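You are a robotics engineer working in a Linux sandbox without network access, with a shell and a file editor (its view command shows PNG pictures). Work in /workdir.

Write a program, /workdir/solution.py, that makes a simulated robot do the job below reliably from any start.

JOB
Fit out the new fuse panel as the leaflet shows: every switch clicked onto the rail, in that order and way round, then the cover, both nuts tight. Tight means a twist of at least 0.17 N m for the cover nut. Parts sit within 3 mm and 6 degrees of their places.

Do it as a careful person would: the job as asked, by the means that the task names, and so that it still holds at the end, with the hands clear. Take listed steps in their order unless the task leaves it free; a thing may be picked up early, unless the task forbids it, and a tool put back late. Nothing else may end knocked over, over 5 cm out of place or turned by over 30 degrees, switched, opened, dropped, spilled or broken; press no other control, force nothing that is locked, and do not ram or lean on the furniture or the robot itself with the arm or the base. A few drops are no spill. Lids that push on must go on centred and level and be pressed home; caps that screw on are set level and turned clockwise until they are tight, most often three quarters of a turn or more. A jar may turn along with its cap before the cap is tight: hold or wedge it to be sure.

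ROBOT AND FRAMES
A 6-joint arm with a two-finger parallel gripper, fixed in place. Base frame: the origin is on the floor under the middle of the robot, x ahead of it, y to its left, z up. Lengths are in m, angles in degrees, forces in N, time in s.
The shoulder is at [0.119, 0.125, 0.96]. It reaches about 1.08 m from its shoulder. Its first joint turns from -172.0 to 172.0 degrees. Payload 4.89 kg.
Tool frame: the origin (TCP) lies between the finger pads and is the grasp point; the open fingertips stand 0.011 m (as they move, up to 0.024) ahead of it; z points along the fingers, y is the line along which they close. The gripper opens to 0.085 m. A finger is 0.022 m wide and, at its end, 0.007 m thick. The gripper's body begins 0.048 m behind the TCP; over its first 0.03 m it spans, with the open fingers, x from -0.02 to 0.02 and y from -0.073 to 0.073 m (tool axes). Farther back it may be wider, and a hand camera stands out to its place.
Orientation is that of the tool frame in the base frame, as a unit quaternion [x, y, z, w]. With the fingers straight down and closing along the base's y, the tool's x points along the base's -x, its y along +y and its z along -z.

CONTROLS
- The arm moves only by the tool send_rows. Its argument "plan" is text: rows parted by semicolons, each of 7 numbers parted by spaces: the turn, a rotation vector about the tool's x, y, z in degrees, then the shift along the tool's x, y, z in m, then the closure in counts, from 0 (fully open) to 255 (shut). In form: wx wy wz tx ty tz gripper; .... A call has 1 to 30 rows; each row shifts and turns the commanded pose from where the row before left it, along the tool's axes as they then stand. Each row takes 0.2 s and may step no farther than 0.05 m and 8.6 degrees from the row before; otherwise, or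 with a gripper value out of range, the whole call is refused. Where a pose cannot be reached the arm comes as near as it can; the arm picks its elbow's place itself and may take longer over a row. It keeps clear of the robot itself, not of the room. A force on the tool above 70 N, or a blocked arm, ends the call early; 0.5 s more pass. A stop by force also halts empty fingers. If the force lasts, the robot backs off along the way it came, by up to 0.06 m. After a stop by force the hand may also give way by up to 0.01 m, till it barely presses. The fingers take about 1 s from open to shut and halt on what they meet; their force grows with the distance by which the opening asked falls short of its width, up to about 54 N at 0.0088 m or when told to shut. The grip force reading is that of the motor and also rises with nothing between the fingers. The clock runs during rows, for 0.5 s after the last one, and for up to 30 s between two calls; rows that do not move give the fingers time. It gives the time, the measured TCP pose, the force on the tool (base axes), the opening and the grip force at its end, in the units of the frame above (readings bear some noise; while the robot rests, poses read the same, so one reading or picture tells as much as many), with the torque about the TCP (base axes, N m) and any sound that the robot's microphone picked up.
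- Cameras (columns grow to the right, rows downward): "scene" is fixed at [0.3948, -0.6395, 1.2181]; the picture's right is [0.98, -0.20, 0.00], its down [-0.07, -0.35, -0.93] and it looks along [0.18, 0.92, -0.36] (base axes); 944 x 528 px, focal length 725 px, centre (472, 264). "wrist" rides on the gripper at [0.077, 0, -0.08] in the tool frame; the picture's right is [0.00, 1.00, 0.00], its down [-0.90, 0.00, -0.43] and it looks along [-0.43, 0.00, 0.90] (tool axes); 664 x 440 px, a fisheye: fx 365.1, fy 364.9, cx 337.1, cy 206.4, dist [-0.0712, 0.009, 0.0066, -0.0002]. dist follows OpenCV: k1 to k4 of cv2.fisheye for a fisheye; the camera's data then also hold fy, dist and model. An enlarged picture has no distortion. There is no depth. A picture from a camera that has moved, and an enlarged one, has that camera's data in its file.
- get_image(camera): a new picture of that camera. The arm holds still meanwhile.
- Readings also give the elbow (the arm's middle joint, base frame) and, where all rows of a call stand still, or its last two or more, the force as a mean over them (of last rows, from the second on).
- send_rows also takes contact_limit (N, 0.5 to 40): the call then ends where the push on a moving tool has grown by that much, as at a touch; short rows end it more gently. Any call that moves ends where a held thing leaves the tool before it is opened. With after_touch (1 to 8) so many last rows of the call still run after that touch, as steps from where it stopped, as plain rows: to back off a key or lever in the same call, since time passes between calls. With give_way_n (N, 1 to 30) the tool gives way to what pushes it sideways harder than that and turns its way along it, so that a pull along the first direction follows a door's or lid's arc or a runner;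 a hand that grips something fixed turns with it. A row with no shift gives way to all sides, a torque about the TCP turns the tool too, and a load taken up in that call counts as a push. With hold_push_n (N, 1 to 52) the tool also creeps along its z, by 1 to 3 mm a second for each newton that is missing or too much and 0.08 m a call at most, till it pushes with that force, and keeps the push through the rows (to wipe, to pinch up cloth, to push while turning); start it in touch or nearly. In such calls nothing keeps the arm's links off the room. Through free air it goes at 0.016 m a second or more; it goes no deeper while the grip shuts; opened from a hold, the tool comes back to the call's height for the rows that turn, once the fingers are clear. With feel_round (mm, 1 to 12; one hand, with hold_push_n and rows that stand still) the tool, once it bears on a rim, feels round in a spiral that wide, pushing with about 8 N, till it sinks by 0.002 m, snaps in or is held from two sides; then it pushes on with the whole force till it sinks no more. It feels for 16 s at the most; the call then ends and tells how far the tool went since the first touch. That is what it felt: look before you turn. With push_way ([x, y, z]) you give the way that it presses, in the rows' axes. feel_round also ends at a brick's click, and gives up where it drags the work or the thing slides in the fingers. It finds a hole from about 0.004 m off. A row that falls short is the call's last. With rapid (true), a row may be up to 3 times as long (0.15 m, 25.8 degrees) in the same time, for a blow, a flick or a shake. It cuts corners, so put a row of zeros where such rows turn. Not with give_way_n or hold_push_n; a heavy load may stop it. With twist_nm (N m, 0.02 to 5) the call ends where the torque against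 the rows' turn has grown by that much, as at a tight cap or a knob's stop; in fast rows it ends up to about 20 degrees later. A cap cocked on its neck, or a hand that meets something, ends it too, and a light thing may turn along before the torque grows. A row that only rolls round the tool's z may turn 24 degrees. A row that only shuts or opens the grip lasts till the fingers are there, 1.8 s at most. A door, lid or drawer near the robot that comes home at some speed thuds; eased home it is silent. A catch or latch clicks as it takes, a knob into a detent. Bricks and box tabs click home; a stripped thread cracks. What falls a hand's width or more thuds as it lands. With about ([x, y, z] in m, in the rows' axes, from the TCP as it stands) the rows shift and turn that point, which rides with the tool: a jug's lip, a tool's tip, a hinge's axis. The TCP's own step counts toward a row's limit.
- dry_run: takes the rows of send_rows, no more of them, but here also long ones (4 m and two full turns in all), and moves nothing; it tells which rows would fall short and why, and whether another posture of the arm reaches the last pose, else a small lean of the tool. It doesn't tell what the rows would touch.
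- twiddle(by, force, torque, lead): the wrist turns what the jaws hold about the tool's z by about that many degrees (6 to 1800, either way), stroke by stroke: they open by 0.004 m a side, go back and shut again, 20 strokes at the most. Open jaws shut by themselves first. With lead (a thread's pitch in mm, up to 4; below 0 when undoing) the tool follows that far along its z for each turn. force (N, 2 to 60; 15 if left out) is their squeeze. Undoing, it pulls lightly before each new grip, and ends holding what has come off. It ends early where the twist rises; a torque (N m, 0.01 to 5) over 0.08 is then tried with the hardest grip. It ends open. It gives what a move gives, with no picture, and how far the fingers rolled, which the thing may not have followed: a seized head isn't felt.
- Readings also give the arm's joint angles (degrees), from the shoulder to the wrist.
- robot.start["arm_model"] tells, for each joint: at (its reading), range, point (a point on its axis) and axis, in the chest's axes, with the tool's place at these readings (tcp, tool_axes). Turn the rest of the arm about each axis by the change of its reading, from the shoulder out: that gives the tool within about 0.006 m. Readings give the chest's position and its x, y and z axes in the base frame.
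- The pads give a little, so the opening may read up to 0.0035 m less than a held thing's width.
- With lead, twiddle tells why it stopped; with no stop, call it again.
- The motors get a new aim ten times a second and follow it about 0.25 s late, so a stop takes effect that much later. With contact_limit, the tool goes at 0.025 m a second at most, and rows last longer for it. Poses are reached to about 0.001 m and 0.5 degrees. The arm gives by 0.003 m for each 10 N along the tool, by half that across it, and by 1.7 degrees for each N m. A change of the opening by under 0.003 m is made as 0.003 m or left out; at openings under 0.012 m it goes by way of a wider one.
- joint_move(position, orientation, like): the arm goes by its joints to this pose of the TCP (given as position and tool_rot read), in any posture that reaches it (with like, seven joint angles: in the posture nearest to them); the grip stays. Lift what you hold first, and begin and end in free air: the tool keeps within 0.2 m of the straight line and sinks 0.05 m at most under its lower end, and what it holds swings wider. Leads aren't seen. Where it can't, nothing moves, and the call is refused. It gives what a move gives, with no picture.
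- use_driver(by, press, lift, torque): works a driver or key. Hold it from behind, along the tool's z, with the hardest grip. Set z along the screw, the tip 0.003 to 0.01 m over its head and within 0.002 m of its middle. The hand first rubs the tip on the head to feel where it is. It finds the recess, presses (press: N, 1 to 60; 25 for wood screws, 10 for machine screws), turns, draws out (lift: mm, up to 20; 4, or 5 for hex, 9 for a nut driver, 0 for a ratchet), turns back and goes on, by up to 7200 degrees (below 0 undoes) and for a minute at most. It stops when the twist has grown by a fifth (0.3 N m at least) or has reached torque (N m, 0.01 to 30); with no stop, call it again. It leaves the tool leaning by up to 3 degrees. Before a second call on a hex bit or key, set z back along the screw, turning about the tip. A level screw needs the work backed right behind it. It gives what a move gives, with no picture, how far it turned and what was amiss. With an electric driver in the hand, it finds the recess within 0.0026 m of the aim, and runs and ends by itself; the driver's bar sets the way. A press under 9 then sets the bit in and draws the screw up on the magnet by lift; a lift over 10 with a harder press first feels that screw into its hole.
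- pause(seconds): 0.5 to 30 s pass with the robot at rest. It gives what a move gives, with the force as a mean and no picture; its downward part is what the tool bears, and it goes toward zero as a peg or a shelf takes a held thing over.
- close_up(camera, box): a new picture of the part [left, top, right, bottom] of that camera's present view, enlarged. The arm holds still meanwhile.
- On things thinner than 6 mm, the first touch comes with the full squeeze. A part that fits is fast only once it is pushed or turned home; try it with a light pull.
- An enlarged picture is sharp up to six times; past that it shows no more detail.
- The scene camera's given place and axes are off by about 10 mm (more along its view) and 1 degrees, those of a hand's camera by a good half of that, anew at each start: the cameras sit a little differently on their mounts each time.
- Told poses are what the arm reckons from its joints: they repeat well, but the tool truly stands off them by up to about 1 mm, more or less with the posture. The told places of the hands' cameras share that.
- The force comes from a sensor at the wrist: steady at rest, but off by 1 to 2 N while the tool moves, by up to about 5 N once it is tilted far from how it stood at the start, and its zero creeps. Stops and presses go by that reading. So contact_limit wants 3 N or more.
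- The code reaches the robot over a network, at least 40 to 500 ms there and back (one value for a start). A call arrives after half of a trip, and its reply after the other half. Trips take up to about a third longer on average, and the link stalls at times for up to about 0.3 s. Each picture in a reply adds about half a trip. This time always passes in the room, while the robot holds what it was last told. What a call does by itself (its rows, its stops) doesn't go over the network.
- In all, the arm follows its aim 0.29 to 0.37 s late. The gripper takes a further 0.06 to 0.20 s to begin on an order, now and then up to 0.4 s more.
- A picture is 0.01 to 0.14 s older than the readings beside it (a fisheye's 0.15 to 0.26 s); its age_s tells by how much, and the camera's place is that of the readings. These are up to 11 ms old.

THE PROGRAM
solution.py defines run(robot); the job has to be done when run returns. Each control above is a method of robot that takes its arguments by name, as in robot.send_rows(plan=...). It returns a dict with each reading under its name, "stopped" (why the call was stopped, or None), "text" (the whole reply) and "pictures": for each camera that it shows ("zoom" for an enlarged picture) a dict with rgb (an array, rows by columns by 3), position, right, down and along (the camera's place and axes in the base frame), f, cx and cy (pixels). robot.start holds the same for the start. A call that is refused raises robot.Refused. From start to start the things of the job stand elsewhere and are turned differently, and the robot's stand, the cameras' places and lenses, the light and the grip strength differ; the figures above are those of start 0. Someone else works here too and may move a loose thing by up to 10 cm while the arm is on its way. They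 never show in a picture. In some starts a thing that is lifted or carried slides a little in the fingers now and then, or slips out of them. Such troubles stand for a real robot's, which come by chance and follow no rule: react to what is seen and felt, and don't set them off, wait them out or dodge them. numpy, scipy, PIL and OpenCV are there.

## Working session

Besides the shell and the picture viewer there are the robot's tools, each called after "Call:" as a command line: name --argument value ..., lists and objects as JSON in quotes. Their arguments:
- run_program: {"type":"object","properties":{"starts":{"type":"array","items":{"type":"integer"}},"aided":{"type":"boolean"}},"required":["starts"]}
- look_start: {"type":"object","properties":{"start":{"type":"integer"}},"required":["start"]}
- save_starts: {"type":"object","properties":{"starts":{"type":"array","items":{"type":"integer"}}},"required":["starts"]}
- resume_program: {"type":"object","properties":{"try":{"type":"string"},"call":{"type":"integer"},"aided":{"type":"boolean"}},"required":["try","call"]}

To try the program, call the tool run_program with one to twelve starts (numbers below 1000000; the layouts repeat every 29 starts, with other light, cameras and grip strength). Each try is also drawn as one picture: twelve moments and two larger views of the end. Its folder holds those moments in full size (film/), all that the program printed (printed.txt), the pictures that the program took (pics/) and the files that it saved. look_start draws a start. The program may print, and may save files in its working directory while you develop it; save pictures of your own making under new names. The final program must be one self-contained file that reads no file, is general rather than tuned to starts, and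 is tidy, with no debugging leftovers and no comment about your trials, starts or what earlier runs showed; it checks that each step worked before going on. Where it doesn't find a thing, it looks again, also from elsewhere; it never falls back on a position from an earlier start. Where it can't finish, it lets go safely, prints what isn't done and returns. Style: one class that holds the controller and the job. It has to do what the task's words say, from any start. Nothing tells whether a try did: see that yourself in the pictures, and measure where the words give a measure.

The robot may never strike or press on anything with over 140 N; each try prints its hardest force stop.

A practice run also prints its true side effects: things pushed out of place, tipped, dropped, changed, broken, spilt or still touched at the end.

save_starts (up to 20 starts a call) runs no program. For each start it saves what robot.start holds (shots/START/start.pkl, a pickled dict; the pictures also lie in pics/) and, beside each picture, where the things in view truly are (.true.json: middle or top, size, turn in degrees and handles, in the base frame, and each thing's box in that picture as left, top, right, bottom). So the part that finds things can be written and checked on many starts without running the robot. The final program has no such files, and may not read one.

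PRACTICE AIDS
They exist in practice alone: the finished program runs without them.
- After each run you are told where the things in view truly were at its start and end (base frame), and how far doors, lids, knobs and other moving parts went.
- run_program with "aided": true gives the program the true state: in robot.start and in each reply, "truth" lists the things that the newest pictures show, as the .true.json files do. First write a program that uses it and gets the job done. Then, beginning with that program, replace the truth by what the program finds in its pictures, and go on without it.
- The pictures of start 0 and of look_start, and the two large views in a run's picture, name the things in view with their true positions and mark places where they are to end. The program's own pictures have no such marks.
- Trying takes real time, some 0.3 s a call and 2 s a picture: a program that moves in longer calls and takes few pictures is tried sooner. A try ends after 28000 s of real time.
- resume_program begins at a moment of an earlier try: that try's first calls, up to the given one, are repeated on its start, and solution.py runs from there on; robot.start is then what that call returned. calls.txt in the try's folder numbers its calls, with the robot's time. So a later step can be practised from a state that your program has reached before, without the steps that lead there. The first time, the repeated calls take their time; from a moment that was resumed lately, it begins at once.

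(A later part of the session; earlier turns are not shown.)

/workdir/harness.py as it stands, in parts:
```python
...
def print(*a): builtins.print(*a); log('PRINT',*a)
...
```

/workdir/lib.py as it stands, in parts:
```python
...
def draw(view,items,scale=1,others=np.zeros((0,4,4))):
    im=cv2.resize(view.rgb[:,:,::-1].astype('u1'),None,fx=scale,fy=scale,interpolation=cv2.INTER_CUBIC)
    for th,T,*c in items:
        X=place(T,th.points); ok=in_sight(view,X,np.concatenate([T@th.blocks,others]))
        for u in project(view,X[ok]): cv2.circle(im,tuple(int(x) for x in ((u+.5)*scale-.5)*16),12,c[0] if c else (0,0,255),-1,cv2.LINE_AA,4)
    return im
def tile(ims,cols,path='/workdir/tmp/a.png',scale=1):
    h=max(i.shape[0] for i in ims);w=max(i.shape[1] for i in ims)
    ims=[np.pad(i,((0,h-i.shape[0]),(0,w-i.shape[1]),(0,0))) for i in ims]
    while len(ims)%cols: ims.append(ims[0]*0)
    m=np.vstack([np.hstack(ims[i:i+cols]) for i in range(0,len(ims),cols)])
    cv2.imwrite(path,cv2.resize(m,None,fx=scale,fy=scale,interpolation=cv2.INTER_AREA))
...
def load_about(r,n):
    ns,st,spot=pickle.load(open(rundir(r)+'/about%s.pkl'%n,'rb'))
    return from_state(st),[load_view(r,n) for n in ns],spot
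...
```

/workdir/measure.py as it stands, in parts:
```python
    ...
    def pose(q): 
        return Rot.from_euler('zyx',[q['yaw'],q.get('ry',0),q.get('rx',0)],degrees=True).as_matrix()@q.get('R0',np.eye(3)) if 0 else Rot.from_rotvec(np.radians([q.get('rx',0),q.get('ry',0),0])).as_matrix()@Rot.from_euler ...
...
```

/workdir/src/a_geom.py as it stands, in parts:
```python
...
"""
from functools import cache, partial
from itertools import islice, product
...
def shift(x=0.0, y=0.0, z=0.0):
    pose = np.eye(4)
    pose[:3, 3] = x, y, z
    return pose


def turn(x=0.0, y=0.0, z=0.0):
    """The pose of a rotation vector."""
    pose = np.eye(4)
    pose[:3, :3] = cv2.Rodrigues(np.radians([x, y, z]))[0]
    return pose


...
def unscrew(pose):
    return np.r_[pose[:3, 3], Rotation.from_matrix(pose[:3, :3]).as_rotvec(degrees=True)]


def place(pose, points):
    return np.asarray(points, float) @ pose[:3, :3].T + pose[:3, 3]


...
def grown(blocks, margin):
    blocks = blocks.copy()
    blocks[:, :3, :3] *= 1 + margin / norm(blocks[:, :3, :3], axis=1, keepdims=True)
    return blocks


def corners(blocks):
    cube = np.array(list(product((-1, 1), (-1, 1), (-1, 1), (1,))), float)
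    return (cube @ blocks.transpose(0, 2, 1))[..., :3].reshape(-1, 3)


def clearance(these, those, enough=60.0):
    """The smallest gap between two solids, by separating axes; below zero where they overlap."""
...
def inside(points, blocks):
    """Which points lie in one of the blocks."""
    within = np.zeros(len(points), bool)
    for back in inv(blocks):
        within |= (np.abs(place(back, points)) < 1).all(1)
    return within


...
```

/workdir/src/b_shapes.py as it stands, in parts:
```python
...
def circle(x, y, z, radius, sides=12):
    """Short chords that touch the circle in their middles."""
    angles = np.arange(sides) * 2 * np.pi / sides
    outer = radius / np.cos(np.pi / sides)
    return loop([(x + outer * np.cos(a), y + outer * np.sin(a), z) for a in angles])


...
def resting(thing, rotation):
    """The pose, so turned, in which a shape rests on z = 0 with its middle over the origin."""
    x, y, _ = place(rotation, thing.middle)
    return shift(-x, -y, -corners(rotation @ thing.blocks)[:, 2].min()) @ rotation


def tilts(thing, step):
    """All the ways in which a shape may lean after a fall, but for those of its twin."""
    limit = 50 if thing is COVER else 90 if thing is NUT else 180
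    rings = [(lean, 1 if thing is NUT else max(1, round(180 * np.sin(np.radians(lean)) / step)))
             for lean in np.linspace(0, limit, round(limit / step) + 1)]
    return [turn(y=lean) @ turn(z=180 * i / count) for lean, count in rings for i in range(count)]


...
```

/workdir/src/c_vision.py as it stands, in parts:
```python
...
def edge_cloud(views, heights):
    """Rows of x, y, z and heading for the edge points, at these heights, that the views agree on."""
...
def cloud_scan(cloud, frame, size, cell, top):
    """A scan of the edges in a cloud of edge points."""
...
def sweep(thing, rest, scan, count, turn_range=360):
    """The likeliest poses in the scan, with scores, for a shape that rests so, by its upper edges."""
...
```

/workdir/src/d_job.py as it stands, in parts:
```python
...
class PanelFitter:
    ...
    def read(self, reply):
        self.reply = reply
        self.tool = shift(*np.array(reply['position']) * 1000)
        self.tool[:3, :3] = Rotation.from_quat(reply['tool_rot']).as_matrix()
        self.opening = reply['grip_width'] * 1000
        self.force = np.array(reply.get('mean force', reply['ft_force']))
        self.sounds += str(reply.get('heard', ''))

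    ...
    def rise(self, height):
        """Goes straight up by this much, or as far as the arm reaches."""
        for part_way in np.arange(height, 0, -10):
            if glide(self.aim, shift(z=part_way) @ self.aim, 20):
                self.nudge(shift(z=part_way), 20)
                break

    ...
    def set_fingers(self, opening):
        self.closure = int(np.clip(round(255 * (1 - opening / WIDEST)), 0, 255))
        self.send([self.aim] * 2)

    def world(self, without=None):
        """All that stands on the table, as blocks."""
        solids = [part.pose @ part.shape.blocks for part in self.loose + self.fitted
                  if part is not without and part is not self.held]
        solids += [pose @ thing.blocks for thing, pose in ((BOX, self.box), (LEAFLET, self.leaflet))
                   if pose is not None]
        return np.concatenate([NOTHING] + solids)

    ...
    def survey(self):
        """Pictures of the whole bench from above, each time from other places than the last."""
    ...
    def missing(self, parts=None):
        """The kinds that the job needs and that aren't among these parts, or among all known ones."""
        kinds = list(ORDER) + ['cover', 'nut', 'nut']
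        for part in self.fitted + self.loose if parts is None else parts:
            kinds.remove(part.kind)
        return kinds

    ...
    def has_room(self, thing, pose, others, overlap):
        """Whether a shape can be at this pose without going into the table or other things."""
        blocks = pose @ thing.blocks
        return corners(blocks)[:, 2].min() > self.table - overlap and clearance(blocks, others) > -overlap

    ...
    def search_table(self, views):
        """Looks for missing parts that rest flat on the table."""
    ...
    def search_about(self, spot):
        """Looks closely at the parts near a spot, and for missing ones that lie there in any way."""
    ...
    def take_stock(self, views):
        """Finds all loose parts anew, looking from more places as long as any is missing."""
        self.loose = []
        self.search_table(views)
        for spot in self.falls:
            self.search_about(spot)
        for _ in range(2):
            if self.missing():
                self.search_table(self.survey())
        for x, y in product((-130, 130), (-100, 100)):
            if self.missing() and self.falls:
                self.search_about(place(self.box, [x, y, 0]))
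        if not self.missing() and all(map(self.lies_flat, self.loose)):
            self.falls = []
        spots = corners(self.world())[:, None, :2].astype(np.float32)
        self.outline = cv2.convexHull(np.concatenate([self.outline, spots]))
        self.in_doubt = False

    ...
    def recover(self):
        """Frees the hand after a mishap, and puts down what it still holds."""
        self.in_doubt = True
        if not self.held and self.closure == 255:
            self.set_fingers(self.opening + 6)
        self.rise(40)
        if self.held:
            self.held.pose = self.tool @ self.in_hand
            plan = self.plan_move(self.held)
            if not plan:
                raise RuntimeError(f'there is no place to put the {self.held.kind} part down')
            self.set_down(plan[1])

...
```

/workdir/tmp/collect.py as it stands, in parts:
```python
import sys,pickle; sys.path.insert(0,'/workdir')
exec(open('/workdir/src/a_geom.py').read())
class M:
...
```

```bash
cd /workdir && sed -n 288,314p src/d_job.py && cat summ.py lib.py && ls runs | tail -20
```

```text
    def search_about(self, spot):
        """Looks closely at the parts near a spot, and for missing ones that lie there in any way."""
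        views = self.look_about(spot)
        for part in [part for part in self.loose if norm(part.pose[:2, 3] - spot[:2]) < 130]:
            others, lean = self.world(part), min(5, 300 / part.shape.radius)
            flat, free = (fit(part.shape, part.pose, views, slack, others, grain=0.5)
                          for slack in ([2, 2, 0, 0, 0, lean / 2], [3, 3, 3, lean, lean, lean]))
            part.pose, support, count = free if free[1] > flat[1] + 0.04 else flat
            if support < 0.5 and count > 30:
                self.loose = [other for other in self.loose if other is not part]
        if not self.missing():
            return
        known, guesses = self.world(), []
        cloud = edge_cloud(views, self.table + np.arange(-4, 175, 2))
        cloud = cloud[(cloud[:, 2] > self.table + 3.5) & ~inside(cloud[:, :3], grown(known, 3.5))]
        for thing, cell, step in ((COVER, 7, 6), (DOUBLE, 5, 12), (BREAKER, 5, 12), (NUT, 3, 18)):
            if self.lacks(thing):
                size = 340 + 2 * thing.radius
                scan = cloud_scan(cloud, shift(*spot[:2], self.table), (size, size), cell, 100)
                hits = [hit for tilt in tilts(thing, step) for hit in sweep(thing, resting(thing, tilt), scan, 3)]
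                poses = (pose for _, pose in sorted(hits, key=lambda hit: -hit[0])
                         if self.has_room(thing, pose, known, 1.6 * cell))
                guesses += [(thing, pose, [0.7 * cell] * 3 + [step / 2] * 3) for pose in islice(poses, 16)]
        self.adopt(guesses, views, 0.46)

    def take_stock(self, views):
        """Finds all loose parts anew, looking from more places as long as any is missing."""
# summ.py first last : one block per run with the troubles
import sys,glob,re
a=int(sys.argv[1]); b=int(sys.argv[2]) if len(sys.argv)>2 else a
for d in sorted(glob.glob('/workdir/runs/*')):
    n=int(d.split('/')[-1].split('_')[0])
    if a<=n<=b:
        L=open(d+'/log.txt').read().split('\n'); print(d.split('/')[-1],'picks',sum(l.startswith('GRASP') for l in L),'snaps',sum('snap' in l for l in L))
        for i,l in enumerate(L):
            if l.startswith('PRINT'):
                prev=[x for x in L[:i] if x.startswith('  #')][-1]
                print('   L%d'%(i+1),prev.split()[0],re.search(r'\[[^\]]*\]',prev).group(0),l[6:])
import glob,pickle,time,json
for _f in sorted(glob.glob('/workdir/src/[a-d]_*.py')): exec(compile(open(_f).read(),_f,'exec'))
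np.set_printoptions(precision=2,suppress=True,linewidth=170)
def grow(b,m):
    b=b.copy(); b[:,:3,:3]*=1+m/norm(b[:,:3,:3],axis=1,keepdims=True); return b
def dataset(run):
    vs,truth=pickle.load(open(run+'/data.pkl','rb')); out=[]
    for d in vs:
        v=make_view(d['pic'],d['tool']@grow(hand_blocks(d['opening'])[:-1],4)); v.tag=d['tag']; out.append(v)
    return out,truth
def draw(view,items,scale=1,others=np.zeros((0,4,4))):
    im=cv2.resize(view.rgb[:,:,::-1].astype('u1'),None,fx=scale,fy=scale,interpolation=cv2.INTER_CUBIC)
    for th,T,*c in items:
        X=place(T,th.points); ok=in_sight(view,X,np.concatenate([T@th.blocks,others]))
        for u in project(view,X[ok]): cv2.circle(im,tuple(int(x) for x in ((u+.5)*scale-.5)*16),12,c[0] if c else (0,0,255),-1,cv2.LINE_AA,4)
    return im
def tile(ims,cols,path='/workdir/tmp/a.png',scale=1):
    h=max(i.shape[0] for i in ims);w=max(i.shape[1] for i in ims)
    ims=[np.pad(i,((0,h-i.shape[0]),(0,w-i.shape[1]),(0,0))) for i in ims]
    while len(ims)%cols: ims.append(ims[0]*0)
    m=np.vstack([np.hstack(ims[i:i+cols]) for i in range(0,len(ims),cols)])
    cv2.imwrite(path,cv2.resize(m,None,fx=scale,fy=scale,interpolation=cv2.INTER_AREA))
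NONE=np.zeros((0,4,4))
SH={'brk':BREAKER,'dbl':DOUBLE,'nut':NUT,'cov':COVER,'leaf':LEAFLET}
def rundir(r): return glob.glob('/workdir/runs/%03d_start%s'%(int(str(r).split('_')[0]),(str(r).split('_')+['*'])[1]))[0]
def load_view(r,n):
    v=pickle.load(open(rundir(r)+'/view%d.pkl'%n,'rb')); v.rgb=cv2.imdecode(v.rgb,1).astype('f4'); return v
def load_fits(r):
    f=open(rundir(r)+'/fits.pkl','rb'); out=[]
    while True:
        try: d=pickle.load(f)
        except EOFError: return out
        d['thing']=d['thing'] or SH[d['nm']]; out.append(d)
def offline(path):
    s=PanelFitter.__new__(PanelFitter); vars(s).update(pickle.load(open(path,'rb')))
    for p in s.loose+s.fitted: p.shape=shape_of(p.kind)
    return s
def from_state(st):
    s=PanelFitter.__new__(PanelFitter); vars(s).update(dict(misses=[],falls=[])); vars(s).update(st)
    for p in s.loose+s.fitted: p.shape=shape_of(p.kind)
    return s
def load_stock(r,k=1):
    views,st=pickle.load(open(rundir(r)+'/stock%d.pkl'%k,'rb'))
    s=from_state(st)
    if views and isinstance(views[0],int): views=[load_view(r,n) for n in views]
    for v in views: v.rgb=v.rgb.astype('f4'); v.pose=v.told@s.mount
    return s,views
def load_about(r,n):
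    ns,st,spot=pickle.load(open(rundir(r)+'/about%s.pkl'%n,'rb'))
    return from_state(st),[load_view(r,n) for n in ns],spot
NM={id(BREAKER):'brk',id(DOUBLE):'dbl',id(NUT):'nut',id(COVER):'cov'}
021_start30
021_start4
022_start30
023_start4
024_start4
025_start4
026_start4
027_start4
028_start3
028_start5
028_start6
028_start7
028_start8
028_start9
029_start5
029_start6
029_start8
030_start10
030_start11
030_start8
```

```bash
cd /workdir && python3 - <<'E'
import re
p='src/d_job.py'; s=open(p).read()
s=s.replace('''        self.loose = []
        self.search_table(views)
        for spot in self.falls:
            self.search_about(spot)
        for _ in range(2):
            if self.missing():
                self.search_table(self.survey())
        for x, y in product((-130, 130), (-100, 100)):
            if self.missing() and self.falls:
                self.search_about(place(self.box, [x, y, 0]))
''','''        former, self.loose = [part.pose[:3, 3] for part in self.loose], []
        self.search_table(views)
        for spot in self.falls:
            self.search_about(spot)
        for _ in range(2):
            if self.missing():
                self.search_table(self.survey())
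        vacated = [spot for spot in former
                   if all(norm(spot[:2] - part.pose[:2, 3]) > 5 for part in self.loose)]
        for spot in [*vacated, *place(self.box, list(product((-130, 130), (-100, 100), [0])))]:
            if self.missing():
                self.search_about(spot)
''')
s=s.replace('''            self.set_fingers(self.opening + 6)
        self.rise(40)
''','''            self.set_fingers(self.opening + 6)
        with suppress(RuntimeError):
            self.rise(40)
''')
open(p,'w').write(s)
p='src/a_geom.py'; s=open(p).read()
s=s.replace('from functools import','from contextlib import suppress\nfrom functools import')
open(p,'w').write(s)
E
cat solution.py
```

```text
exec(open('/workdir/harness.py').read())
def run(robot):
    d=Dev(robot)
    d.drops={'switch 1 (red)':'box','switch 3 (grey)':'box','switch 6 (blue)':'box','switch 9 (yellow)':'box','the cover':'any','starting the left nut':'box'}
    d.run()
```

Call:
run_program --starts '[8,10,11]'

```text
start 8: the program ran to its end; ended at 2297 s after 1055 calls; force stops 0; side effects: fb heater on the floor; picture: runs/031_start8/film.png
truly, at the start (base frame, m): fuse panel cover middle [0.507, 0.119, 0.749], turned -46.0 degrees; main switch middle [0.84, 0.076, 0.758], turned -4.0 degrees; earth trip switch middle [0.404, 0.59, 0.758], turned -8.0 degrees; grey breaker middle [0.444, 0.4, 0.779], turned -63.0 degrees; grey breaker middle [0.958, -0.041, 0.779], turned -42.0 degrees; blue breaker middle [0.64, -0.078, 0.779], turned -46.0 degrees; blue breaker middle [0.482, 0.501, 0.779], turned -13.0 degrees; orange breaker middle [0.78, -0.078, 0.779], turned -61.0 degrees; green breaker middle [0.33, 0.244, 0.779], turned -45.0 degrees; yellow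 breaker middle [0.33, 0.341, 0.779], turned -39.0 degrees; green breaker middle [0.876, 0.001, 0.779], turned -66.0 degrees; cover nut middle [0.541, 0.404, 0.747], turned -127.0 degrees; cover nut middle [0.832, -0.129, 0.747], turned -156.0 degrees
truly, at the end (base frame, m): fuse panel cover middle [0.507, 0.119, 0.749], turned -46.0 degrees; main switch middle [0.586, 0.291, 0.796], turned -45.0 degrees; earth trip switch middle [0.612, 0.265, 0.796], turned -45.0 degrees; grey breaker middle [0.631, 0.246, 0.796], turned -45.0 degrees; grey breaker middle [0.644, 0.233, 0.796], turned -45.0 degrees; blue breaker middle [0.67, 0.207, 0.796], turned -45.0 degrees; blue breaker middle [0.657, 0.22, 0.796], turned -45.0 degrees; orange breaker middle [0.683, 0.194, 0.796], turned -45.0 degrees; green breaker middle [0.696, 0.181, 0.796], turned -45.0 degrees; green breaker middle [0.876, 0.001, 0.779], turned -66.0 degrees; cover nut middle [0.541, 0.404, 0.747], turned -127.0 degrees; cover nut middle [0.832, -0.129, 0.747], turned -156.0 degrees
switch 1 (red): the red part slipped out of the fingers
switch 3 (grey): the grey part slipped out of the fingers
switch 6 (blue): the blue part slipped out of the fingers
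switch 6 (blue): the blue part is not where it was
switch 9 (yellow): the yellow part slipped out of the fingers
switch 9 (yellow): the yellow part is not where it was
switch 9 (yellow): the yellow part is not where it was
switch 9 (yellow): the yellow part is not where it was
switch 9 (yellow): the yellow part is not where it was
switch 9 (yellow): the yellow part is not where it was
switch 9 (yellow): the yellow part is not where it was
switch 9 (yellow): the yellow part is not where it was
Not done: switch 9 (yellow), switch 10 (green), the cover, starting the left nut, tightening the left nut, starting the right nut, tightening the right nut

start 10: the program ran to its end; ended at 2230 s after 1213 calls; force stops 0; side effects: none; picture: runs/031_start10/film.png
truly, at the start (base frame, m): fuse panel cover middle [0.534, 0.21, 0.749], turned -46.0 degrees; main switch middle [0.661, 0.011, 0.758], turned 138.0 degrees; earth trip switch middle [0.499, 0.61, 0.758], turned 124.0 degrees; grey breaker middle [0.37, 0.51, 0.779], turned -35.0 degrees; grey breaker middle [0.898, 0.127, 0.779], turned -62.0 degrees; blue breaker middle [0.765, 0.152, 0.779], turned -65.0 degrees; blue breaker middle [0.385, 0.638, 0.779], turned -65.0 degrees; orange breaker middle [0.78, 0.063, 0.779], turned -35.0 degrees; green breaker middle [0.387, 0.404, 0.779], turned -46.0 degrees; yellow breaker middle [0.267, 0.452, 0.779], turned -76.0 degrees; green breaker middle [0.846, 0.147, 0.779], turned -36.0 degrees; cover nut middle [0.459, 0.489, 0.747], turned 97.0 degrees; cover nut middle [0.856, 0.027, 0.747], turned -54.0 degrees
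truly, at the end (base frame, m): fuse panel cover middle [0.651, 0.367, 0.815], turned -45.0 degrees; main switch middle [0.586, 0.432, 0.796], turned -45.0 degrees; earth trip switch middle [0.612, 0.406, 0.796], turned -45.0 degrees; grey breaker middle [0.631, 0.387, 0.796], turned -45.0 degrees; grey breaker middle [0.644, 0.374, 0.796], turned -45.0 degrees; blue breaker middle [0.657, 0.361, 0.796], turned -45.0 degrees; blue breaker middle [0.67, 0.348, 0.796], turned -45.0 degrees; orange breaker middle [0.683, 0.336, 0.796], turned -45.0 degrees; green breaker middle [0.696, 0.323, 0.796], turned -45.0 degrees; yellow breaker middle [0.708, 0.31, 0.796], turned -45.0 degrees; green breaker middle [0.721, 0.297, 0.796], turned -45.0 degrees; cover nut middle [0.746, 0.272, 0.816], turned 95.0 degrees; cover nut middle [0.555, 0.463, 0.816], turned -146.0 degrees; fuse panel leaflet middle [0.871, 0.469, 0.873], turned -58.0 degrees
switch 1 (red): the red part slipped out of the fingers
switch 3 (grey): the grey part slipped out of the fingers
switch 6 (blue): the blue part slipped out of the fingers
switch 9 (yellow): the yellow part slipped out of the fingers
switch 9 (yellow): the yellow part is not where it was
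the cover: the cover part slipped out of the fingers
starting the left nut: the nut part slipped out of the fingers
starting the right nut: the nut did not go onto its stud
The panel is fitted out.

start 11: the program ran to its end; ended at 3381 s after 1259 calls; force stops 0; side effects: none; picture: runs/031_start11/film.png
truly, at the start (base frame, m): fuse panel cover middle [0.514, 0.253, 0.749], turned -44.0 degrees; main switch middle [0.985, 0.05, 0.758], turned 95.0 degrees; earth trip switch middle [0.353, 0.677, 0.758], turned -43.0 degrees; grey breaker middle [0.31, 0.445, 0.779], turned -70.0 degrees; grey breaker middle [0.918, 0.122, 0.779], turned -21.0 degrees; blue breaker middle [0.681, 0.072, 0.779], turned -35.0 degrees; blue breaker middle [0.416, 0.551, 0.779], turned -56.0 degrees; orange breaker middle [0.821, 0.201, 0.779], turned -31.0 degrees; green breaker middle [0.358, 0.392, 0.779], turned -44.0 degrees; yellow breaker middle [0.327, 0.547, 0.779], turned -50.0 degrees; green breaker middle [0.832, 0.123, 0.779], turned -35.0 degrees; cover nut middle [0.278, 0.577, 0.747], turned 59.0 degrees; cover nut middle [0.738, 0.132, 0.747], turned 12.0 degrees
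truly, at the end (base frame, m): fuse panel cover middle [0.514, 0.254, 0.749], turned -44.0 degrees; main switch middle [0.586, 0.432, 0.796], turned -45.0 degrees; earth trip switch middle [0.612, 0.406, 0.796], turned -45.0 degrees; grey breaker middle [0.644, 0.374, 0.796], turned -45.0 degrees; grey breaker middle [0.631, 0.387, 0.796], turned -45.0 degrees; blue breaker middle [0.657, 0.361, 0.796], turned -45.0 degrees; blue breaker middle [0.627, 0.564, 0.752], turned 4.0 degrees; orange breaker middle [0.821, 0.201, 0.779], turned -31.0 degrees; green breaker middle [0.358, 0.392, 0.779], turned -44.0 degrees; yellow breaker middle [0.327, 0.547, 0.779], turned -50.0 degrees; green breaker middle [0.832, 0.123, 0.779], turned -35.0 degrees; cover nut middle [0.278, 0.577, 0.747], turned 59.0 degrees; cover nut middle [0.738, 0.132, 0.747], turned 12.0 degrees; fuse panel leaflet middle [0.78, 0.605, 0.873], turned -54.0 degrees
switch 1 (red): the red part slipped out of the fingers
switch 3 (grey): the grey part slipped out of the fingers
switch 6 (blue): the blue part slipped out of the fingers
switch 6 (blue): the blue part is not where it was
switch 6 (blue): no blue part is in sight and within reach
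switch 6 (blue): no blue part is in sight and within reach
switch 6 (blue): no blue part is in sight and within reach
switch 6 (blue): no blue part is in sight and within reach
switch 6 (blue): no blue part is in sight and within reach
switch 6 (blue): no blue part is in sight and within reach
Not done: switch 6 (blue), switch 7 (orange), switch 8 (green), switch 9 (yellow), switch 10 (green), the cover, starting the left nut, tightening the left nut, starting the right nut, tightening the right nut
```

```bash
cd /workdir && python3 summ.py 31 && grep -nE "^(STEP|PRINT|INJECT|STOCK|ABOUT|   adopt|   plan|REACH|GRASP|SET_DOWN)" runs/031_start8/log.txt | sed -n '/switch 9/,$p' | cut -c1-260 | head -70
```

```text
031_start10 picks 27 snaps 10
   L64 #61 [ 276.4 -245.4  110.6] switch 1 (red): the red part slipped out of the fingers
   L279 #212 [-295.3  -96.6  111.4] switch 3 (grey): the grey part slipped out of the fingers
   L494 #365 [-374.4    2.8  110.2] switch 6 (blue): the blue part slipped out of the fingers
   L743 #555 [-326.8 -213.6  110.6] switch 9 (yellow): the yellow part slipped out of the fingers
   L790 #611 [-145.2 -103.3  119.4] switch 9 (yellow): the yellow part is not where it was
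   L906 #704 [  30.3 -151.4   69.3] the cover: the cover part slipped out of the fingers
   L969 #772 [385.9 -95.5  69.6] starting the left nut: the nut part slipped out of the fingers
   L1257 #1015 [137.2   0.2 118.9] starting the right nut: the nut did not go onto its stud
   L1472 #1213 [134.9  -0.  260.3] The panel is fitted out.
031_start11 picks 13 snaps 5
   L107 #79 [240.2 104.3 110.8] switch 1 (red): the red part slipped out of the fingers
   L273 #196 [-291.9 -188.1  111.1] switch 3 (grey): the grey part slipped out of the fingers
   L543 #377 [-290.5  -36.8  111.4] switch 6 (blue): the blue part slipped out of the fingers
   L573 #491 [-136.9 -365.6  126.2] switch 6 (blue): the blue part is not where it was
   L601 #618 [180.3 -69.  249.6] switch 6 (blue): no blue part is in sight and within reach
   L626 #743 [180.  -69.4 249.9] switch 6 (blue): no blue part is in sight and within reach
   L651 #868 [179.9 -68.2 249.4] switch 6 (blue): no blue part is in sight and within reach
   L676 #993 [180.4 -68.1 249.3] switch 6 (blue): no blue part is in sight and within reach
   L701 #1118 [179.9 -68.6 249.1] switch 6 (blue): no blue part is in sight and within reach
   L726 #1243 [179.9 -68.9 249.1] switch 6 (blue): no blue part is in sight and within reach
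   L731 #1259 [149.2 114.8 296.3] Not done: switch 6 (blue), switch 7 (orange), switch 8 (green), switch 9 (yellow), switch 10 (green), the cover, starting the left nut, tightening the left nut, starting the right nut, tightening the right nut
031_start8 picks 21 snaps 8
   L102 #81 [238.4  71.2 110.4] switch 1 (red): the red part slipped out of the fingers
   L301 #217 [-264.4  -24.3  110.3] switch 3 (grey): the grey part slipped out of the fingers
   L595 #397 [ 213.  -222.6  110.6] switch 6 (blue): the blue part slipped out of the fingers
   L681 #473 [154.  -90.3 124.9] switch 6 (blue): the blue part is not where it was
   L851 #582 [-305.  -145.6  111. ] switch 9 (yellow): the yellow part slipped out of the fingers
   L875 #664 [-491.8 -354.6  129. ] switch 9 (yellow): the yellow part is not where it was
   L896 #730 [-521.1 -386.1  125.8] switch 9 (yellow): the yellow part is not where it was
   L916 #793 [-481.9 -329.6  120.1] switch 9 (yellow): the yellow part is not where it was
   L937 #859 [-521.1 -386.6  125.5] switch 9 (yellow): the yellow part is not where it was
   L957 #922 [-489.3 -306.9  103.5] switch 9 (yellow): the yellow part is not where it was
   L977 #986 [-534.5 -390.8  109.1] switch 9 (yellow): the yellow part is not where it was
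   L998 #1052 [-534.4 -390.5  109.7] switch 9 (yellow): the yellow part is not where it was
   L1004 #1055 [-535.1 -390.8  259.8] Not done: switch 9 (yellow), switch 10 (green), the cover, starting the left nut, tightening the left nut, starting the right nut, tightening the right nut
835:STEP #573 switch 9 (yellow)
836:REACH #573 yellow
842:GRASP #576 yellow
850:INJECT switch 9 (yellow) [-29. -44. 186.]
851:PRINT switch 9 (yellow): the yellow part slipped out of the fingers
856:   adopt 1s [('cover', [-26.0, -177.0, -0.0])]
857:   adopt 8s [('nut', [-203.0, 49.0, -0.0]), ('nut', [380.0, -123.0, -0.0]), ('green', [319.0, -0.0, 0.0])]
859:ABOUT #621 7 [ 46. -15. 154.]
860:   adopt 6s []
862:   adopt 0s []
863:   adopt 5s []
865:   adopt 0s []
866:   adopt 4s [('yellow', [-484.0, -374.0, 0.0])]
867:STOCK 140.6s mount [ 0.63  2.77 -3.7  -0.45  0.06 -0.29] box [650.07 226.08 739.66] missing []
869:   plan 1.9s width 17.66 grip [   0.     10.39   70.38  122.05 -122.05   10.68] goal [-460.   -280.      0.      0.      0.     15.02]
870:REACH #661 yellow
875:PRINT switch 9 (yellow): the yellow part is not where it was
879:   adopt 1s [('cover', [-26.0, -177.0, -0.0])]
880:   adopt 7s [('nut', [-203.0, 48.0, 0.0]), ('nut', [380.0, -122.0, -0.0]), ('green', [319.0, -0.0, -0.0])]
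882:   adopt 0s []
883:   adopt 4s []
885:   adopt 0s []
886:   adopt 4s [('yellow', [-484.0, -374.0, 0.0])]
887:STOCK 77.4s mount [ 0.63  2.77 -3.7  -0.45  0.06 -0.29] box [650.07 226.08 739.66] missing []
889:   plan 0.7s width 45 grip [ -8.9    0.    73.42   0.   150.     0.  ] goal [-460.   -280.      0.      0.      0.     15.02]
890:REACH #726 yellow
896:PRINT switch 9 (yellow): the yellow part is not where it was
900:   adopt 1s [('cover', [-26.0, -177.0, -0.0])]
901:   adopt 8s [('nut', [-203.0, 49.0, -0.0]), ('nut', [380.0, -122.0, -0.0]), ('green', [319.0, -0.0, 0.0])]
903:   adopt 0s []
904:   adopt 4s []
906:   adopt 0s []
907:   adopt 4s [('yellow', [-466.0, -372.0, -0.0])]
908:STOCK 78.2s mount [ 0.63  2.77 -3.7  -0.45  0.06 -0.29] box [650.07 226.08 739.66] missing []
910:   plan 0.6s width 17.66 grip [   0.     15.5    66.85  110.4  -110.4    29.58] goal [-460.   -280.      0.      0.      0.     15.02]
911:REACH #790 yellow
916:PRINT switch 9 (yellow): the yellow part is not where it was
920:   adopt 1s [('cover', [-26.0, -177.0, -0.0])]
921:   adopt 6s [('nut', [-203.0, 48.0, 0.0]), ('nut', [380.0, -123.0, -0.0]), ('green', [319.0, -0.0, -0.0])]
923:   adopt 0s []
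924:   adopt 4s []
926:   adopt 0s []
927:   adopt 4s [('yellow', [-484.0, -374.0, 0.0])]
928:STOCK 77.8s mount [ 0.63  2.77 -3.7  -0.45  0.06 -0.29] box [650.07 226.08 739.66] missing []
930:   plan 0.8s width 45 grip [ -8.9    0.    73.42 173.87   0.    46.59] goal [-460.   -280.      0.      0.      0.     15.02]
931:REACH #855 yellow
937:PRINT switch 9 (yellow): the yellow part is not where it was
941:   adopt 1s [('cover', [-26.0, -177.0, 0.0])]
942:   adopt 6s [('nut', [380.0, -122.0, -0.0]), ('nut', [-203.0, 48.0, 0.0]), ('green', [319.0, 0.0, -0.0])]
944:   adopt 0s []
945:   adopt 4s []
947:   adopt 0s []
948:   adopt 4s [('yellow', [-467.0, -368.0, -0.0])]
949:STOCK 76.3s mount [ 0.63  2.77 -3.7  -0.45  0.06 -0.29] box [650.07 226.08 739.66] missing []
951:   plan 0.6s width 17.66 grip [  0.    17.84  64.89  97.52 -97.52  45.48] goal [-460.   -280.      0.      0.      0.     15.02]
952:REACH #919 yellow
957:PRINT switch 9 (yellow): the yellow part is not where it was
961:   adopt 1s [('cover', [-26.0, -177.0, -0.0])]
962:   adopt 7s [('nut', [380.0, -122.0, -0.0]), ('nut', [-203.0, 49.0, -0.0]), ('green', [319.0, -0.0, -0.0])]
964:   adopt 0s []
965:   adopt 4s []
967:   adopt 0s []
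968:   adopt 5s [('yellow', [-485.0, -374.0, 0.0])]
969:STOCK 80.9s mount [ 0.63  2.77 -3.7  -0.45  0.06 -0.29] box [650.07 226.08 739.66] missing []
971:   plan 0.8s width 45 grip [ -6.72   0.    71.47   0.   130.     0.  ] goal [-460.   -280.      0.      0.      0.     15.02]
972:REACH #983 yellow
977:PRINT switch 9 (yellow): the yellow part is not where it was
981:   adopt 1s [('cover', [-26.0, -177.0, 0.0])]
982:   adopt 7s [('nut', [380.0, -122.0, 0.0]), ('nut', [-203.0, 48.0, -0.0]), ('green', [319.0, -0.0, 0.0])]
984:   adopt 0s []
```

```bash
cd /workdir && grep -nE "^(STEP|PRINT|INJECT|STOCK|ABOUT|   adopt|   plan|REACH|GRASP|SET_DOWN)" runs/031_start11/log.txt | sed -n '/switch 6/,$p' | cut -c1-260 | head -50
```

```text
523:STEP #368 switch 6 (blue)
524:REACH #368 blue
533:GRASP #371 blue
542:INJECT switch 6 (blue) [-128.  -19.  186.]
543:PRINT switch 6 (blue): the blue part slipped out of the fingers
548:   adopt 1s [('cover', [-15.0, -177.0, 0.0])]
549:   adopt 8s [('nut', [-412.0, -116.0, -0.0]), ('nut', [228.0, -105.0, 0.0]), ('yellow', [-356.0, -102.0, 0.0]), ('green', [-224.0, -190.0, 0.0]), ('orange', [239.0, 3.0, 0.0]), ('green', [302.0, -45.0, 0.0])]
551:ABOUT #416 7 [-88.   0. 143.]
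552:   adopt 7s []
554:ABOUT #432 7 [-24.   0. 154.]
555:   adopt 5s []
557:ABOUT #448 7 [-51.  -9. 154.]
558:   adopt 6s []
560:   adopt 0s []
561:   adopt 4s []
563:   adopt 0s []
564:   adopt 4s [('blue', [-151.0, -395.0, 0.0])]
565:STOCK 264.1s mount [ 2.39  5.49 -1.11  0.52 -0.33 -0.21] box [650.64 367.9  739.8 ] missing []
567:   plan 1.4s width 17.66 grip [   0.     11.65   69.23  116.4  -116.4    20.53] goal [-250.   -280.      0.      0.      0.     14.98]
568:REACH #489 blue
573:PRINT switch 6 (blue): the blue part is not where it was
577:   adopt 1s [('cover', [-15.0, -177.0, -0.0])]
578:   adopt 10s [('nut', [228.0, -105.0, 0.0]), ('nut', [-411.0, -116.0, 0.0]), ('yellow', [-356.0, -102.0, 0.0]), ('orange', [239.0, 3.0, 0.0]), ('green', [-224.0, -190.0, 0.0]), ('green', [302.0, -45.0, 0.0])]
580:   adopt 0s []
581:   adopt 4s []
583:   adopt 0s []
584:   adopt 4s []
586:ABOUT #569 7 [-151. -395.    0.]
587:   adopt 6s []
589:ABOUT #585 7 [-130. -100.    0.]
590:   adopt 5s []
592:ABOUT #601 7 [-130.  100.    0.]
593:   adopt 6s []
595:ABOUT #617 7 [ 130. -100.    0.]
596:   adopt 6s []
598:ABOUT #633 7 [130. 100.   0.]
599:   adopt 4s []
600:STOCK 384.0s mount [ 2.39  5.49 -1.11  0.52 -0.33 -0.21] box [650.64 367.9  739.8 ] missing ['blue']
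601:PRINT switch 6 (blue): no blue part is in sight and within reach
605:   adopt 1s [('cover', [-15.0, -177.0, -0.0])]
606:   adopt 7s [('nut', [-411.0, -116.0, 0.0]), ('nut', [228.0, -105.0, 0.0]), ('yellow', [-356.0, -102.0, 0.0]), ('orange', [239.0, 3.0, 0.0]), ('green', [-224.0, -190.0, 0.0]), ('green', [302.0, -45.0, 0.0])]
608:   adopt 0s []
609:   adopt 4s []
611:   adopt 0s []
612:   adopt 4s []
614:ABOUT #710 7 [-130. -100.    0.]
615:   adopt 6s []
617:ABOUT #726 7 [-130.  100.    0.]
618:   adopt 6s []
620:ABOUT #742 7 [ 130. -100.    0.]
```

```bash
cd /workdir && cat ab.py show.py && python3 ab.py 31_11 601
```

```text
# ab.py run callno [k...] : tiles the close views of a look_about
import sys
exec(open('/workdir/lib.py').read())
r=sys.argv[1]; ns,st,spot=pickle.load(open(rundir(r)+'/about%s.pkl'%sys.argv[2],'rb'))
ks=[int(k) for k in sys.argv[3:]] or range(len(ns))
tile([load_view(r,ns[k]).rgb[:,:,::-1].astype('u1') for k in ks],4 if len(ks)>4 else len(ks),scale=.55 if len(ks)>3 else .8)
# show.py run n1 n2 ...  (n may be given as n:raw) : overlays of the logged fits
import sys
exec(open('/workdir/lib.py').read())
r=sys.argv[1]; fits=load_fits(r); ims=[]
for a in sys.argv[2:]:
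    n=int(a.split(':')[0]); v=load_view(r,n); im=None
    base=v.rgb[:,:,::-1].astype('u1').copy()
    for d in fits:
        if d['n']==n and ':' not in a:
            T=d['r'][0]; th=d['thing']; oth=d['a'][0] if d['a'] else NONE
            X=place(T,th.points); ok=in_sight(v,X,np.concatenate([T@th.blocks,oth]))
            for u in project(v,X[ok]): cv2.circle(base,tuple(int(x) for x in u*16),16,(0,0,255) if d['nm']!='box' else (255,0,255),-1,cv2.LINE_AA,4)
    cv2.putText(base,a,(5,20),0,.7,(0,255,0),2); ims.append(base)
tile(ims,min(len(ims),3) if len(ims)!=4 else 2,scale=1 if len(ims)<3 else .75)
```

View /workdir/tmp/a.png

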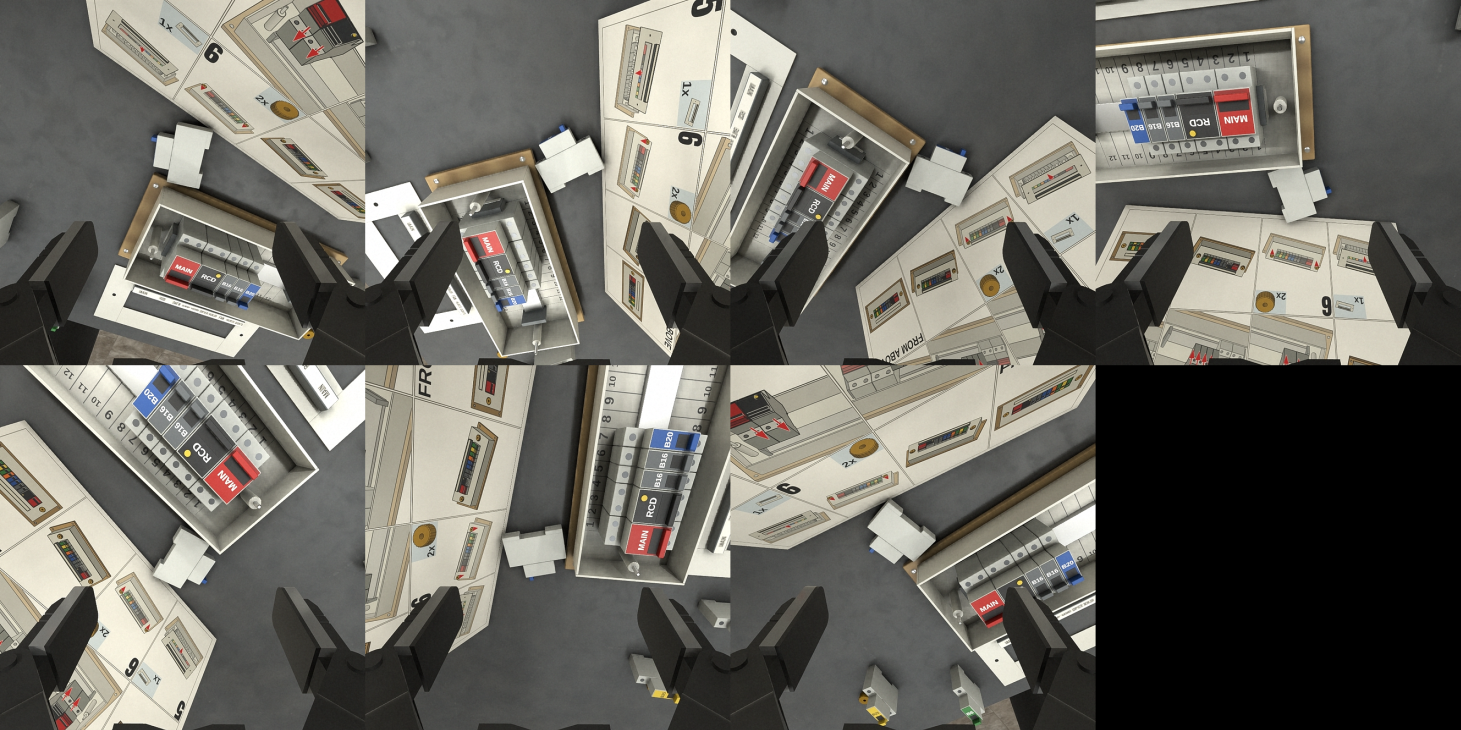

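```bash
cd /workdir && cat tmp/t_about.py tmp/t_plan.py; cat > tmp/t1.py <<'E'
exec(open('/workdir/lib.py').read())
s,views,spot=load_about('31_11',601)
for v in views: v.pose=v.told@s.mount
known=s.world()
t=time.time()
cloud = edge_cloud(views, s.table + np.arange(-4, 175, 2)); print(len(cloud),time.time()-t)
cloud = cloud[(cloud[:, 2] > s.table + 3.5) & ~inside(cloud[:, :3], grown(known, 3.5))]
P=place(inv(s.box),cloud[:,:3]); im=np.zeros((900,1200,3),'u1')
for p in P:
    cv2.circle(im,(int(600+2*(p[0]+130)),int(450-2*(p[1]-100))),1,cv2.applyColorMap(np.uint8([[min(max(p[2]*4,0),255)]]),cv2.COLORMAP_JET)[0,0].tolist(),-1)
cv2.imwrite('tmp/a.png',im)
thing,cell,step=BREAKER,5,12
size = 340 + 2 * thing.radius
scan = cloud_scan(cloud, shift(*spot[:2], s.table), (size, size), cell, 100)
hits = [hit for tilt in tilts(thing, step) for hit in sweep(thing, resting(thing, tilt), scan, 3)]
k=0
for sc,pose in sorted(hits,key=lambda h:-h[0])[:400]:
    m=place(inv(s.box)@pose,thing.middle); near=norm(m[:2]-[-155,122])<25
    room=s.has_room(thing,pose,known,1.6*cell)
    k+=room
    if near and k<60 or k<6 and room:
        r=[fit(thing,st,views,[0.7 * cell] * 3 + [step / 2] * 3,known,grain=.5) for st in (pose,pose@thing.twin)]
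        print(k,round(sc,3),m.round(),pose[2,:3],room,[(round(x[1],2),x[2],round(clearance(x[0]@thing.blocks,known),1),round(corners(x[0]@thing.blocks)[:,2].min()-s.table,1)) for x in r])
E
python3 tmp/t1.py
```

```text
exec(open('/workdir/lib.py').read())
import sys
from multiprocessing import Pool
def job(a):
    r,n=a[:2]
    s,views,spot=load_about(r,n); spot=np.array(spot,float)+s.box[:3,:3]@np.r_[a[2] if len(a)>2 else (0,0),0]
    s.loose=[p for p in s.loose if abs((inv(s.box)@p.pose)[0,3])<560 and (inv(s.box)@p.pose)[1,3]>-280]
    s.look_about=lambda spot:views; before=list(s.loose); t=time.time(); m=s.missing()
    s.search_about(spot)
    pickle.dump({k:v for k,v in vars(s).items() if k!='look_about'},open('/workdir/tmp/found_%s_%s.pkl'%(r,n),'wb'))
    return r,n,'%.0fs'%(time.time()-t),m,s.missing(),[(p.kind,place(inv(s.box)@p.pose,p.shape.middle).round(),p.pose[2,:3]) for p in s.loose if not any(p is q for q in before)]
with Pool(2) as P:
    for o in P.map(job,eval(sys.argv[1])): print(*o)
exec(open('/workdir/lib.py').read())
import sys,collections
for k in ('red','grey','nut','cover'):
    for c in (False,True):
        t=time.time(); g=moving_grips(k,c); print(k,c,len(g),sum(map(len,g)),'%.1fs'%(time.time()-t))
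for name,kind in eval(sys.argv[1]):
    s=from_state(pickle.load(open('/workdir/tmp/found_%s.pkl'%name,'rb')))
    t=time.time()
    try: p,g,goal=s.next_move(kind); print('plan',g.width,g.opening,g.merit,s.merit(p.pose,g,s.world(p)),goal is not None and unscrew(inv(s.box)@goal),time.time()-t)
    except RuntimeError as e: print(e,time.time()-t)
33163 18.745070457458496
1 0.829 [-155.  122.   12.] [-0.99  0.   -0.1 ] True [(np.float64(0.84), 1339, np.float64(-4.4), np.float64(-0.1)), (np.float64(0.81), 1337, np.float64(-4.5), np.float64(-0.0))]
2 0.807 [-155.  122.   13.] [-0.99  0.    0.1 ] True [(np.float64(0.84), 1341, np.float64(-4.5), np.float64(-0.0)), (np.float64(0.81), 1340, np.float64(-4.5), np.float64(0.0))]
3 0.633 [-126.  129.   13.] [-0.99  0.    0.1 ] True [(np.float64(0.45), 1352, np.float64(-4.7), np.float64(0.4)), (np.float64(0.45), 1358, np.float64(-4.7), np.float64(0.4))]
4 0.583 [-130.  125.   12.] [-0.99  0.   -0.1 ] True [(np.float64(0.41), 1366, np.float64(-3.0), np.float64(-0.1)), (np.float64(0.41), 1368, np.float64(-2.9), np.float64(-0.2))]
5 0.574 [-155.  122.   19.] [-0.95  0.   -0.31] True [(np.float64(0.84), 1336, np.float64(-4.4), np.float64(-0.1)), (np.float64(0.81), 1335, np.float64(-4.4), np.float64(-0.1))]
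6 0.55 [-155.  122.   18.] [-0.97  0.21 -0.1 ] True [(np.float64(0.84), 1339, np.float64(-4.5), np.float64(-0.0)), (np.float64(0.81), 1339, np.float64(-4.5), np.float64(-0.0))]
7 0.546 [-155.  122.   18.] [ 0.97  0.21 -0.1 ] True [(np.float64(0.81), 1336, np.float64(-4.4), np.float64(-0.0)), (np.float64(0.84), 1337, np.float64(-4.4), np.float64(-0.1))]
7 0.518 [-148.  107.   12.] [-0.99  0.   -0.1 ] False [(np.float64(0.43), 1202, np.float64(-12.1), np.float64(-1.5)), (np.float64(0.42), 1197, np.float64(-12.0), np.float64(-1.5))]
7 0.486 [-151.  104.   13.] [-0.99  0.    0.1 ] False [(np.float64(0.41), 1184, np.float64(-11.8), np.float64(-1.2)), (np.float64(0.41), 1181, np.float64(-11.7), np.float64(-1.1))]
8 0.446 [-155.  122.   23.] [ 0.93  0.21 -0.31] True [(np.float64(0.81), 1338, np.float64(-4.4), np.float64(-0.1)), (np.float64(0.84), 1341, np.float64(-4.4), np.float64(-0.1))]
10 0.429 [-155.  122.   23.] [-0.93  0.21 -0.31] True [(np.float64(0.83), 1370, np.float64(-4.4), np.float64(-0.1)), (np.float64(0.8), 1379, np.float64(-4.4), np.float64(-0.1))]
11 0.419 [-155.  122.   20.] [-0.95  0.    0.31] True [(np.float64(0.83), 1347, np.float64(-4.5), np.float64(0.1)), (np.float64(0.81), 1346, np.float64(-4.5), np.float64(0.1))]
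12 0.417 [-155.  122.   21.] [0.97 0.21 0.1 ] True [(np.float64(0.81), 1339, np.float64(-4.4), np.float64(0.0)), (np.float64(0.84), 1340, np.float64(-4.4), np.float64(-0.0))]
13 0.398 [-155.  122.   21.] [-0.97  0.21  0.1 ] True [(np.float64(0.84), 1344, np.float64(-4.5), np.float64(0.0)), (np.float64(0.81), 1343, np.float64(-4.5), np.float64(0.1))]
16 0.377 [-148.  107.   19.] [-0.95  0.   -0.31] True [(np.float64(0.43), 1205, np.float64(-11.8), np.float64(-1.3)), (np.float64(0.43), 1199, np.float64(-11.7), np.float64(-1.3))]
17 0.354 [-162.  136.   18.] [ 0.97  0.21 -0.1 ] False [(np.float64(0.42), 1317, np.float64(-14.1), np.float64(0.6)), (np.float64(0.39), 1274, np.float64(-16.7), np.float64(0.8))]
20 0.337 [-141.  114.   18.] [-0.97  0.21 -0.1 ] True [(np.float64(0.27), 1370, np.float64(-7.3), np.float64(-2.0)), (np.float64(0.29), 1376, np.float64(-1.5), np.float64(-0.9))]
21 0.326 [-155.  122.   27.] [-0.86  0.41 -0.31] True [(np.float64(0.45), 1402, np.float64(0.2), np.float64(-0.0)), (np.float64(0.39), 1422, np.float64(-3.6), np.float64(-2.9))]
22 0.311 [-155.  122.   26.] [-0.91  0.4  -0.1 ] True [(np.float64(0.5), 1391, np.float64(-4.2), np.float64(-1.1)), (np.float64(0.77), 1361, np.float64(-4.5), np.float64(0.5))]
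23 0.305 [-155.  122.   27.] [ 0.86  0.41 -0.31] True [(np.float64(0.44), 1389, np.float64(1.3), np.float64(-1.9)), (np.float64(0.45), 1382, np.float64(1.3), np.float64(-2.0))]
25 0.302 [-134.  129.   23.] [-0.93  0.21 -0.31] True [(np.float64(0.35), 1383, np.float64(-2.0), np.float64(-2.5)), (np.float64(0.35), 1383, np.float64(-2.0), np.float64(-1.2))]
26 0.288 [-158.  139.   23.] [ 0.93  0.21 -0.31] True [(np.float64(0.33), 1276, np.float64(-15.2), np.float64(-3.0)), (np.float64(0.33), 1280, np.float64(-15.0), np.float64(-1.7))]
28 0.284 [-155.  122.   26.] [ 0.91  0.4  -0.1 ] True [(np.float64(0.8), 1339, np.float64(-4.4), np.float64(-0.1)), (np.float64(0.83), 1355, np.float64(-4.3), np.float64(-0.2))]
31 0.264 [-141.  114.   21.] [-0.97  0.21  0.1 ] True [(np.float64(0.28), 1403, np.float64(-4.5), np.float64(0.1)), (np.float64(0.27), 1442, np.float64(-2.1), np.float64(0.4))]
33 0.258 [-137.  118.   21.] [0.97 0.21 0.1 ] True [(np.float64(0.21), 1494, np.float64(0.6), np.float64(1.1)), (np.float64(0.2), 1476, np.float64(5.0), np.float64(2.6))]
34 0.256 [-148.  107.   23.] [-0.93  0.21 -0.31] True [(np.float64(0.45), 1257, np.float64(-9.0), np.float64(0.4)), (np.float64(0.36), 1225, np.float64(-7.0), np.float64(0.4))]
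35 0.249 [-151.  118.   27.] [-0.87  0.    0.5 ] True [(np.float64(0.39), 1489, np.float64(-5.5), np.float64(-1.7)), (np.float64(0.36), 1497, np.float64(-5.5), np.float64(-2.5))]
36 0.248 [-148.  136.   26.] [ 0.91  0.4  -0.1 ] True [(np.float64(0.24), 1437, np.float64(1.4), np.float64(0.8)), (np.float64(0.25), 1447, np.float64(-2.1), np.float64(-1.7))]
37 0.247 [-141.  114.   26.] [-0.91  0.4  -0.1 ] True [(np.float64(0.26), 1350, np.float64(-6.8), np.float64(-3.5)), (np.float64(0.25), 1378, np.float64(-1.2), np.float64(-3.5))]
38 0.247 [-155.  122.   29.] [0.93 0.21 0.31] True [(np.float64(0.44), 1482, np.float64(-3.6), np.float64(3.1)), (np.float64(0.45), 1475, np.float64(-3.7), np.float64(3.1))]
42 0.24 [-144.  111.   27.] [-0.86  0.41 -0.31] True [(np.float64(0.24), 1374, np.float64(-6.2), np.float64(-1.6)), (np.float64(0.24), 1413, np.float64(-1.2), np.float64(-2.5))]
45 0.236 [-148.  136.   27.] [ 0.86  0.41 -0.31] True [(np.float64(0.24), 1377, np.float64(1.8), np.float64(0.3)), (np.float64(0.24), 1400, np.float64(0.5), np.float64(2.3))]
47 0.235 [-141.  129.   41.] [-0.5   0.86 -0.1 ] True [(np.float64(0.2), 1322, np.float64(6.6), np.float64(2.4)), (np.float64(0.18), 1329, np.float64(7.6), np.float64(2.0))]
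48 0.23 [-137.  118.   42.] [ 0.41  0.86 -0.31] True [(np.float64(0.22), 1243, np.float64(6.5), np.float64(4.0)), (np.float64(0.19), 1198, np.float64(2.6), np.float64(-2.4))]
50 0.225 [-158.  125.   34.] [-0.74  0.59 -0.31] True [(np.float64(0.3), 1425, np.float64(3.7), np.float64(0.4)), (np.float64(0.27), 1447, np.float64(7.3), np.float64(2.5))]
52 0.22 [-141.  129.   42.] [-0.41  0.86 -0.31] True [(np.float64(0.19), 1184, np.float64(3.2), np.float64(-2.0)), (np.float64(0.19), 1203, np.float64(0.2), np.float64(-2.2))]
54 0.216 [-141.  122.   41.] [ 0.5   0.86 -0.1 ] True [(np.float64(0.18), 1375, np.float64(-0.9), np.float64(-2.2)), (np.float64(0.18), 1206, np.float64(-4.9), np.float64(-3.4))]
57 0.214 [-155.  122.   26.] [-0.87  0.   -0.5 ] True [(np.float64(0.67), 1415, np.float64(-2.1), np.float64(-0.2)), (np.float64(0.57), 1415, np.float64(-0.4), np.float64(-2.6))]
```

```bash
cd /workdir && cat > tmp/t2.py <<'E'
exec(open('/workdir/lib.py').read())
s,views,spot=load_about('31_11',601)
for v in views: v.pose=v.told@s.mount
known=s.world()
best=None
for yaw in range(0,360,15):
  for R in (SIDE,inv(SIDE)):
    st=s.box@shift(-155,122,3)@turn(z=yaw)@resting(BREAKER,R)
    r=fit(BREAKER,st,views,[3,3,3,6,6,8],known,grain=.5)
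    if best is None or r[1]>best[1]: best=r
print(best[1:],unscrew(inv(s.box)@best[0]))
B=best[0]@BREAKER.blocks
print('box',clearance(B,s.box@BOX.blocks),'leaf',[clearance(B,(s.leaflet@LEAFLET.blocks)[i:i+1]) for i in (0,1)])
r=fit(LEAFLET,s.leaflet,views,[6,6,6,2,2,2],s.box@BOX.blocks,s.leaflet,0.5); print(r[1:],unscrew(inv(s.leaflet)@r[0]))
print(unscrew(inv(s.box)@s.leaflet))
tile([draw(views[k],[(BREAKER,best[0]),(LEAFLET,s.leaflet,(0,255,0)),(BOX,s.box,(255,0,255))]) for k in (1,3,5)],3)
E
python3 tmp/t2.py
```

```text
(np.float64(0.8372390727345486), 1344) [-117.85  131.46   15.03  125.65   18.78 -117.15]
box -0.050010185498720716 leaf [np.float64(-4.460376740404629), np.float64(2.370831924665385)]
(np.float64(0.9531473670323003), 366) [-0.54  3.97 -0.34  0.17 -0.06 -0.59]
[-91.52 160.2   -0.    -0.    -0.    -8.55]
```

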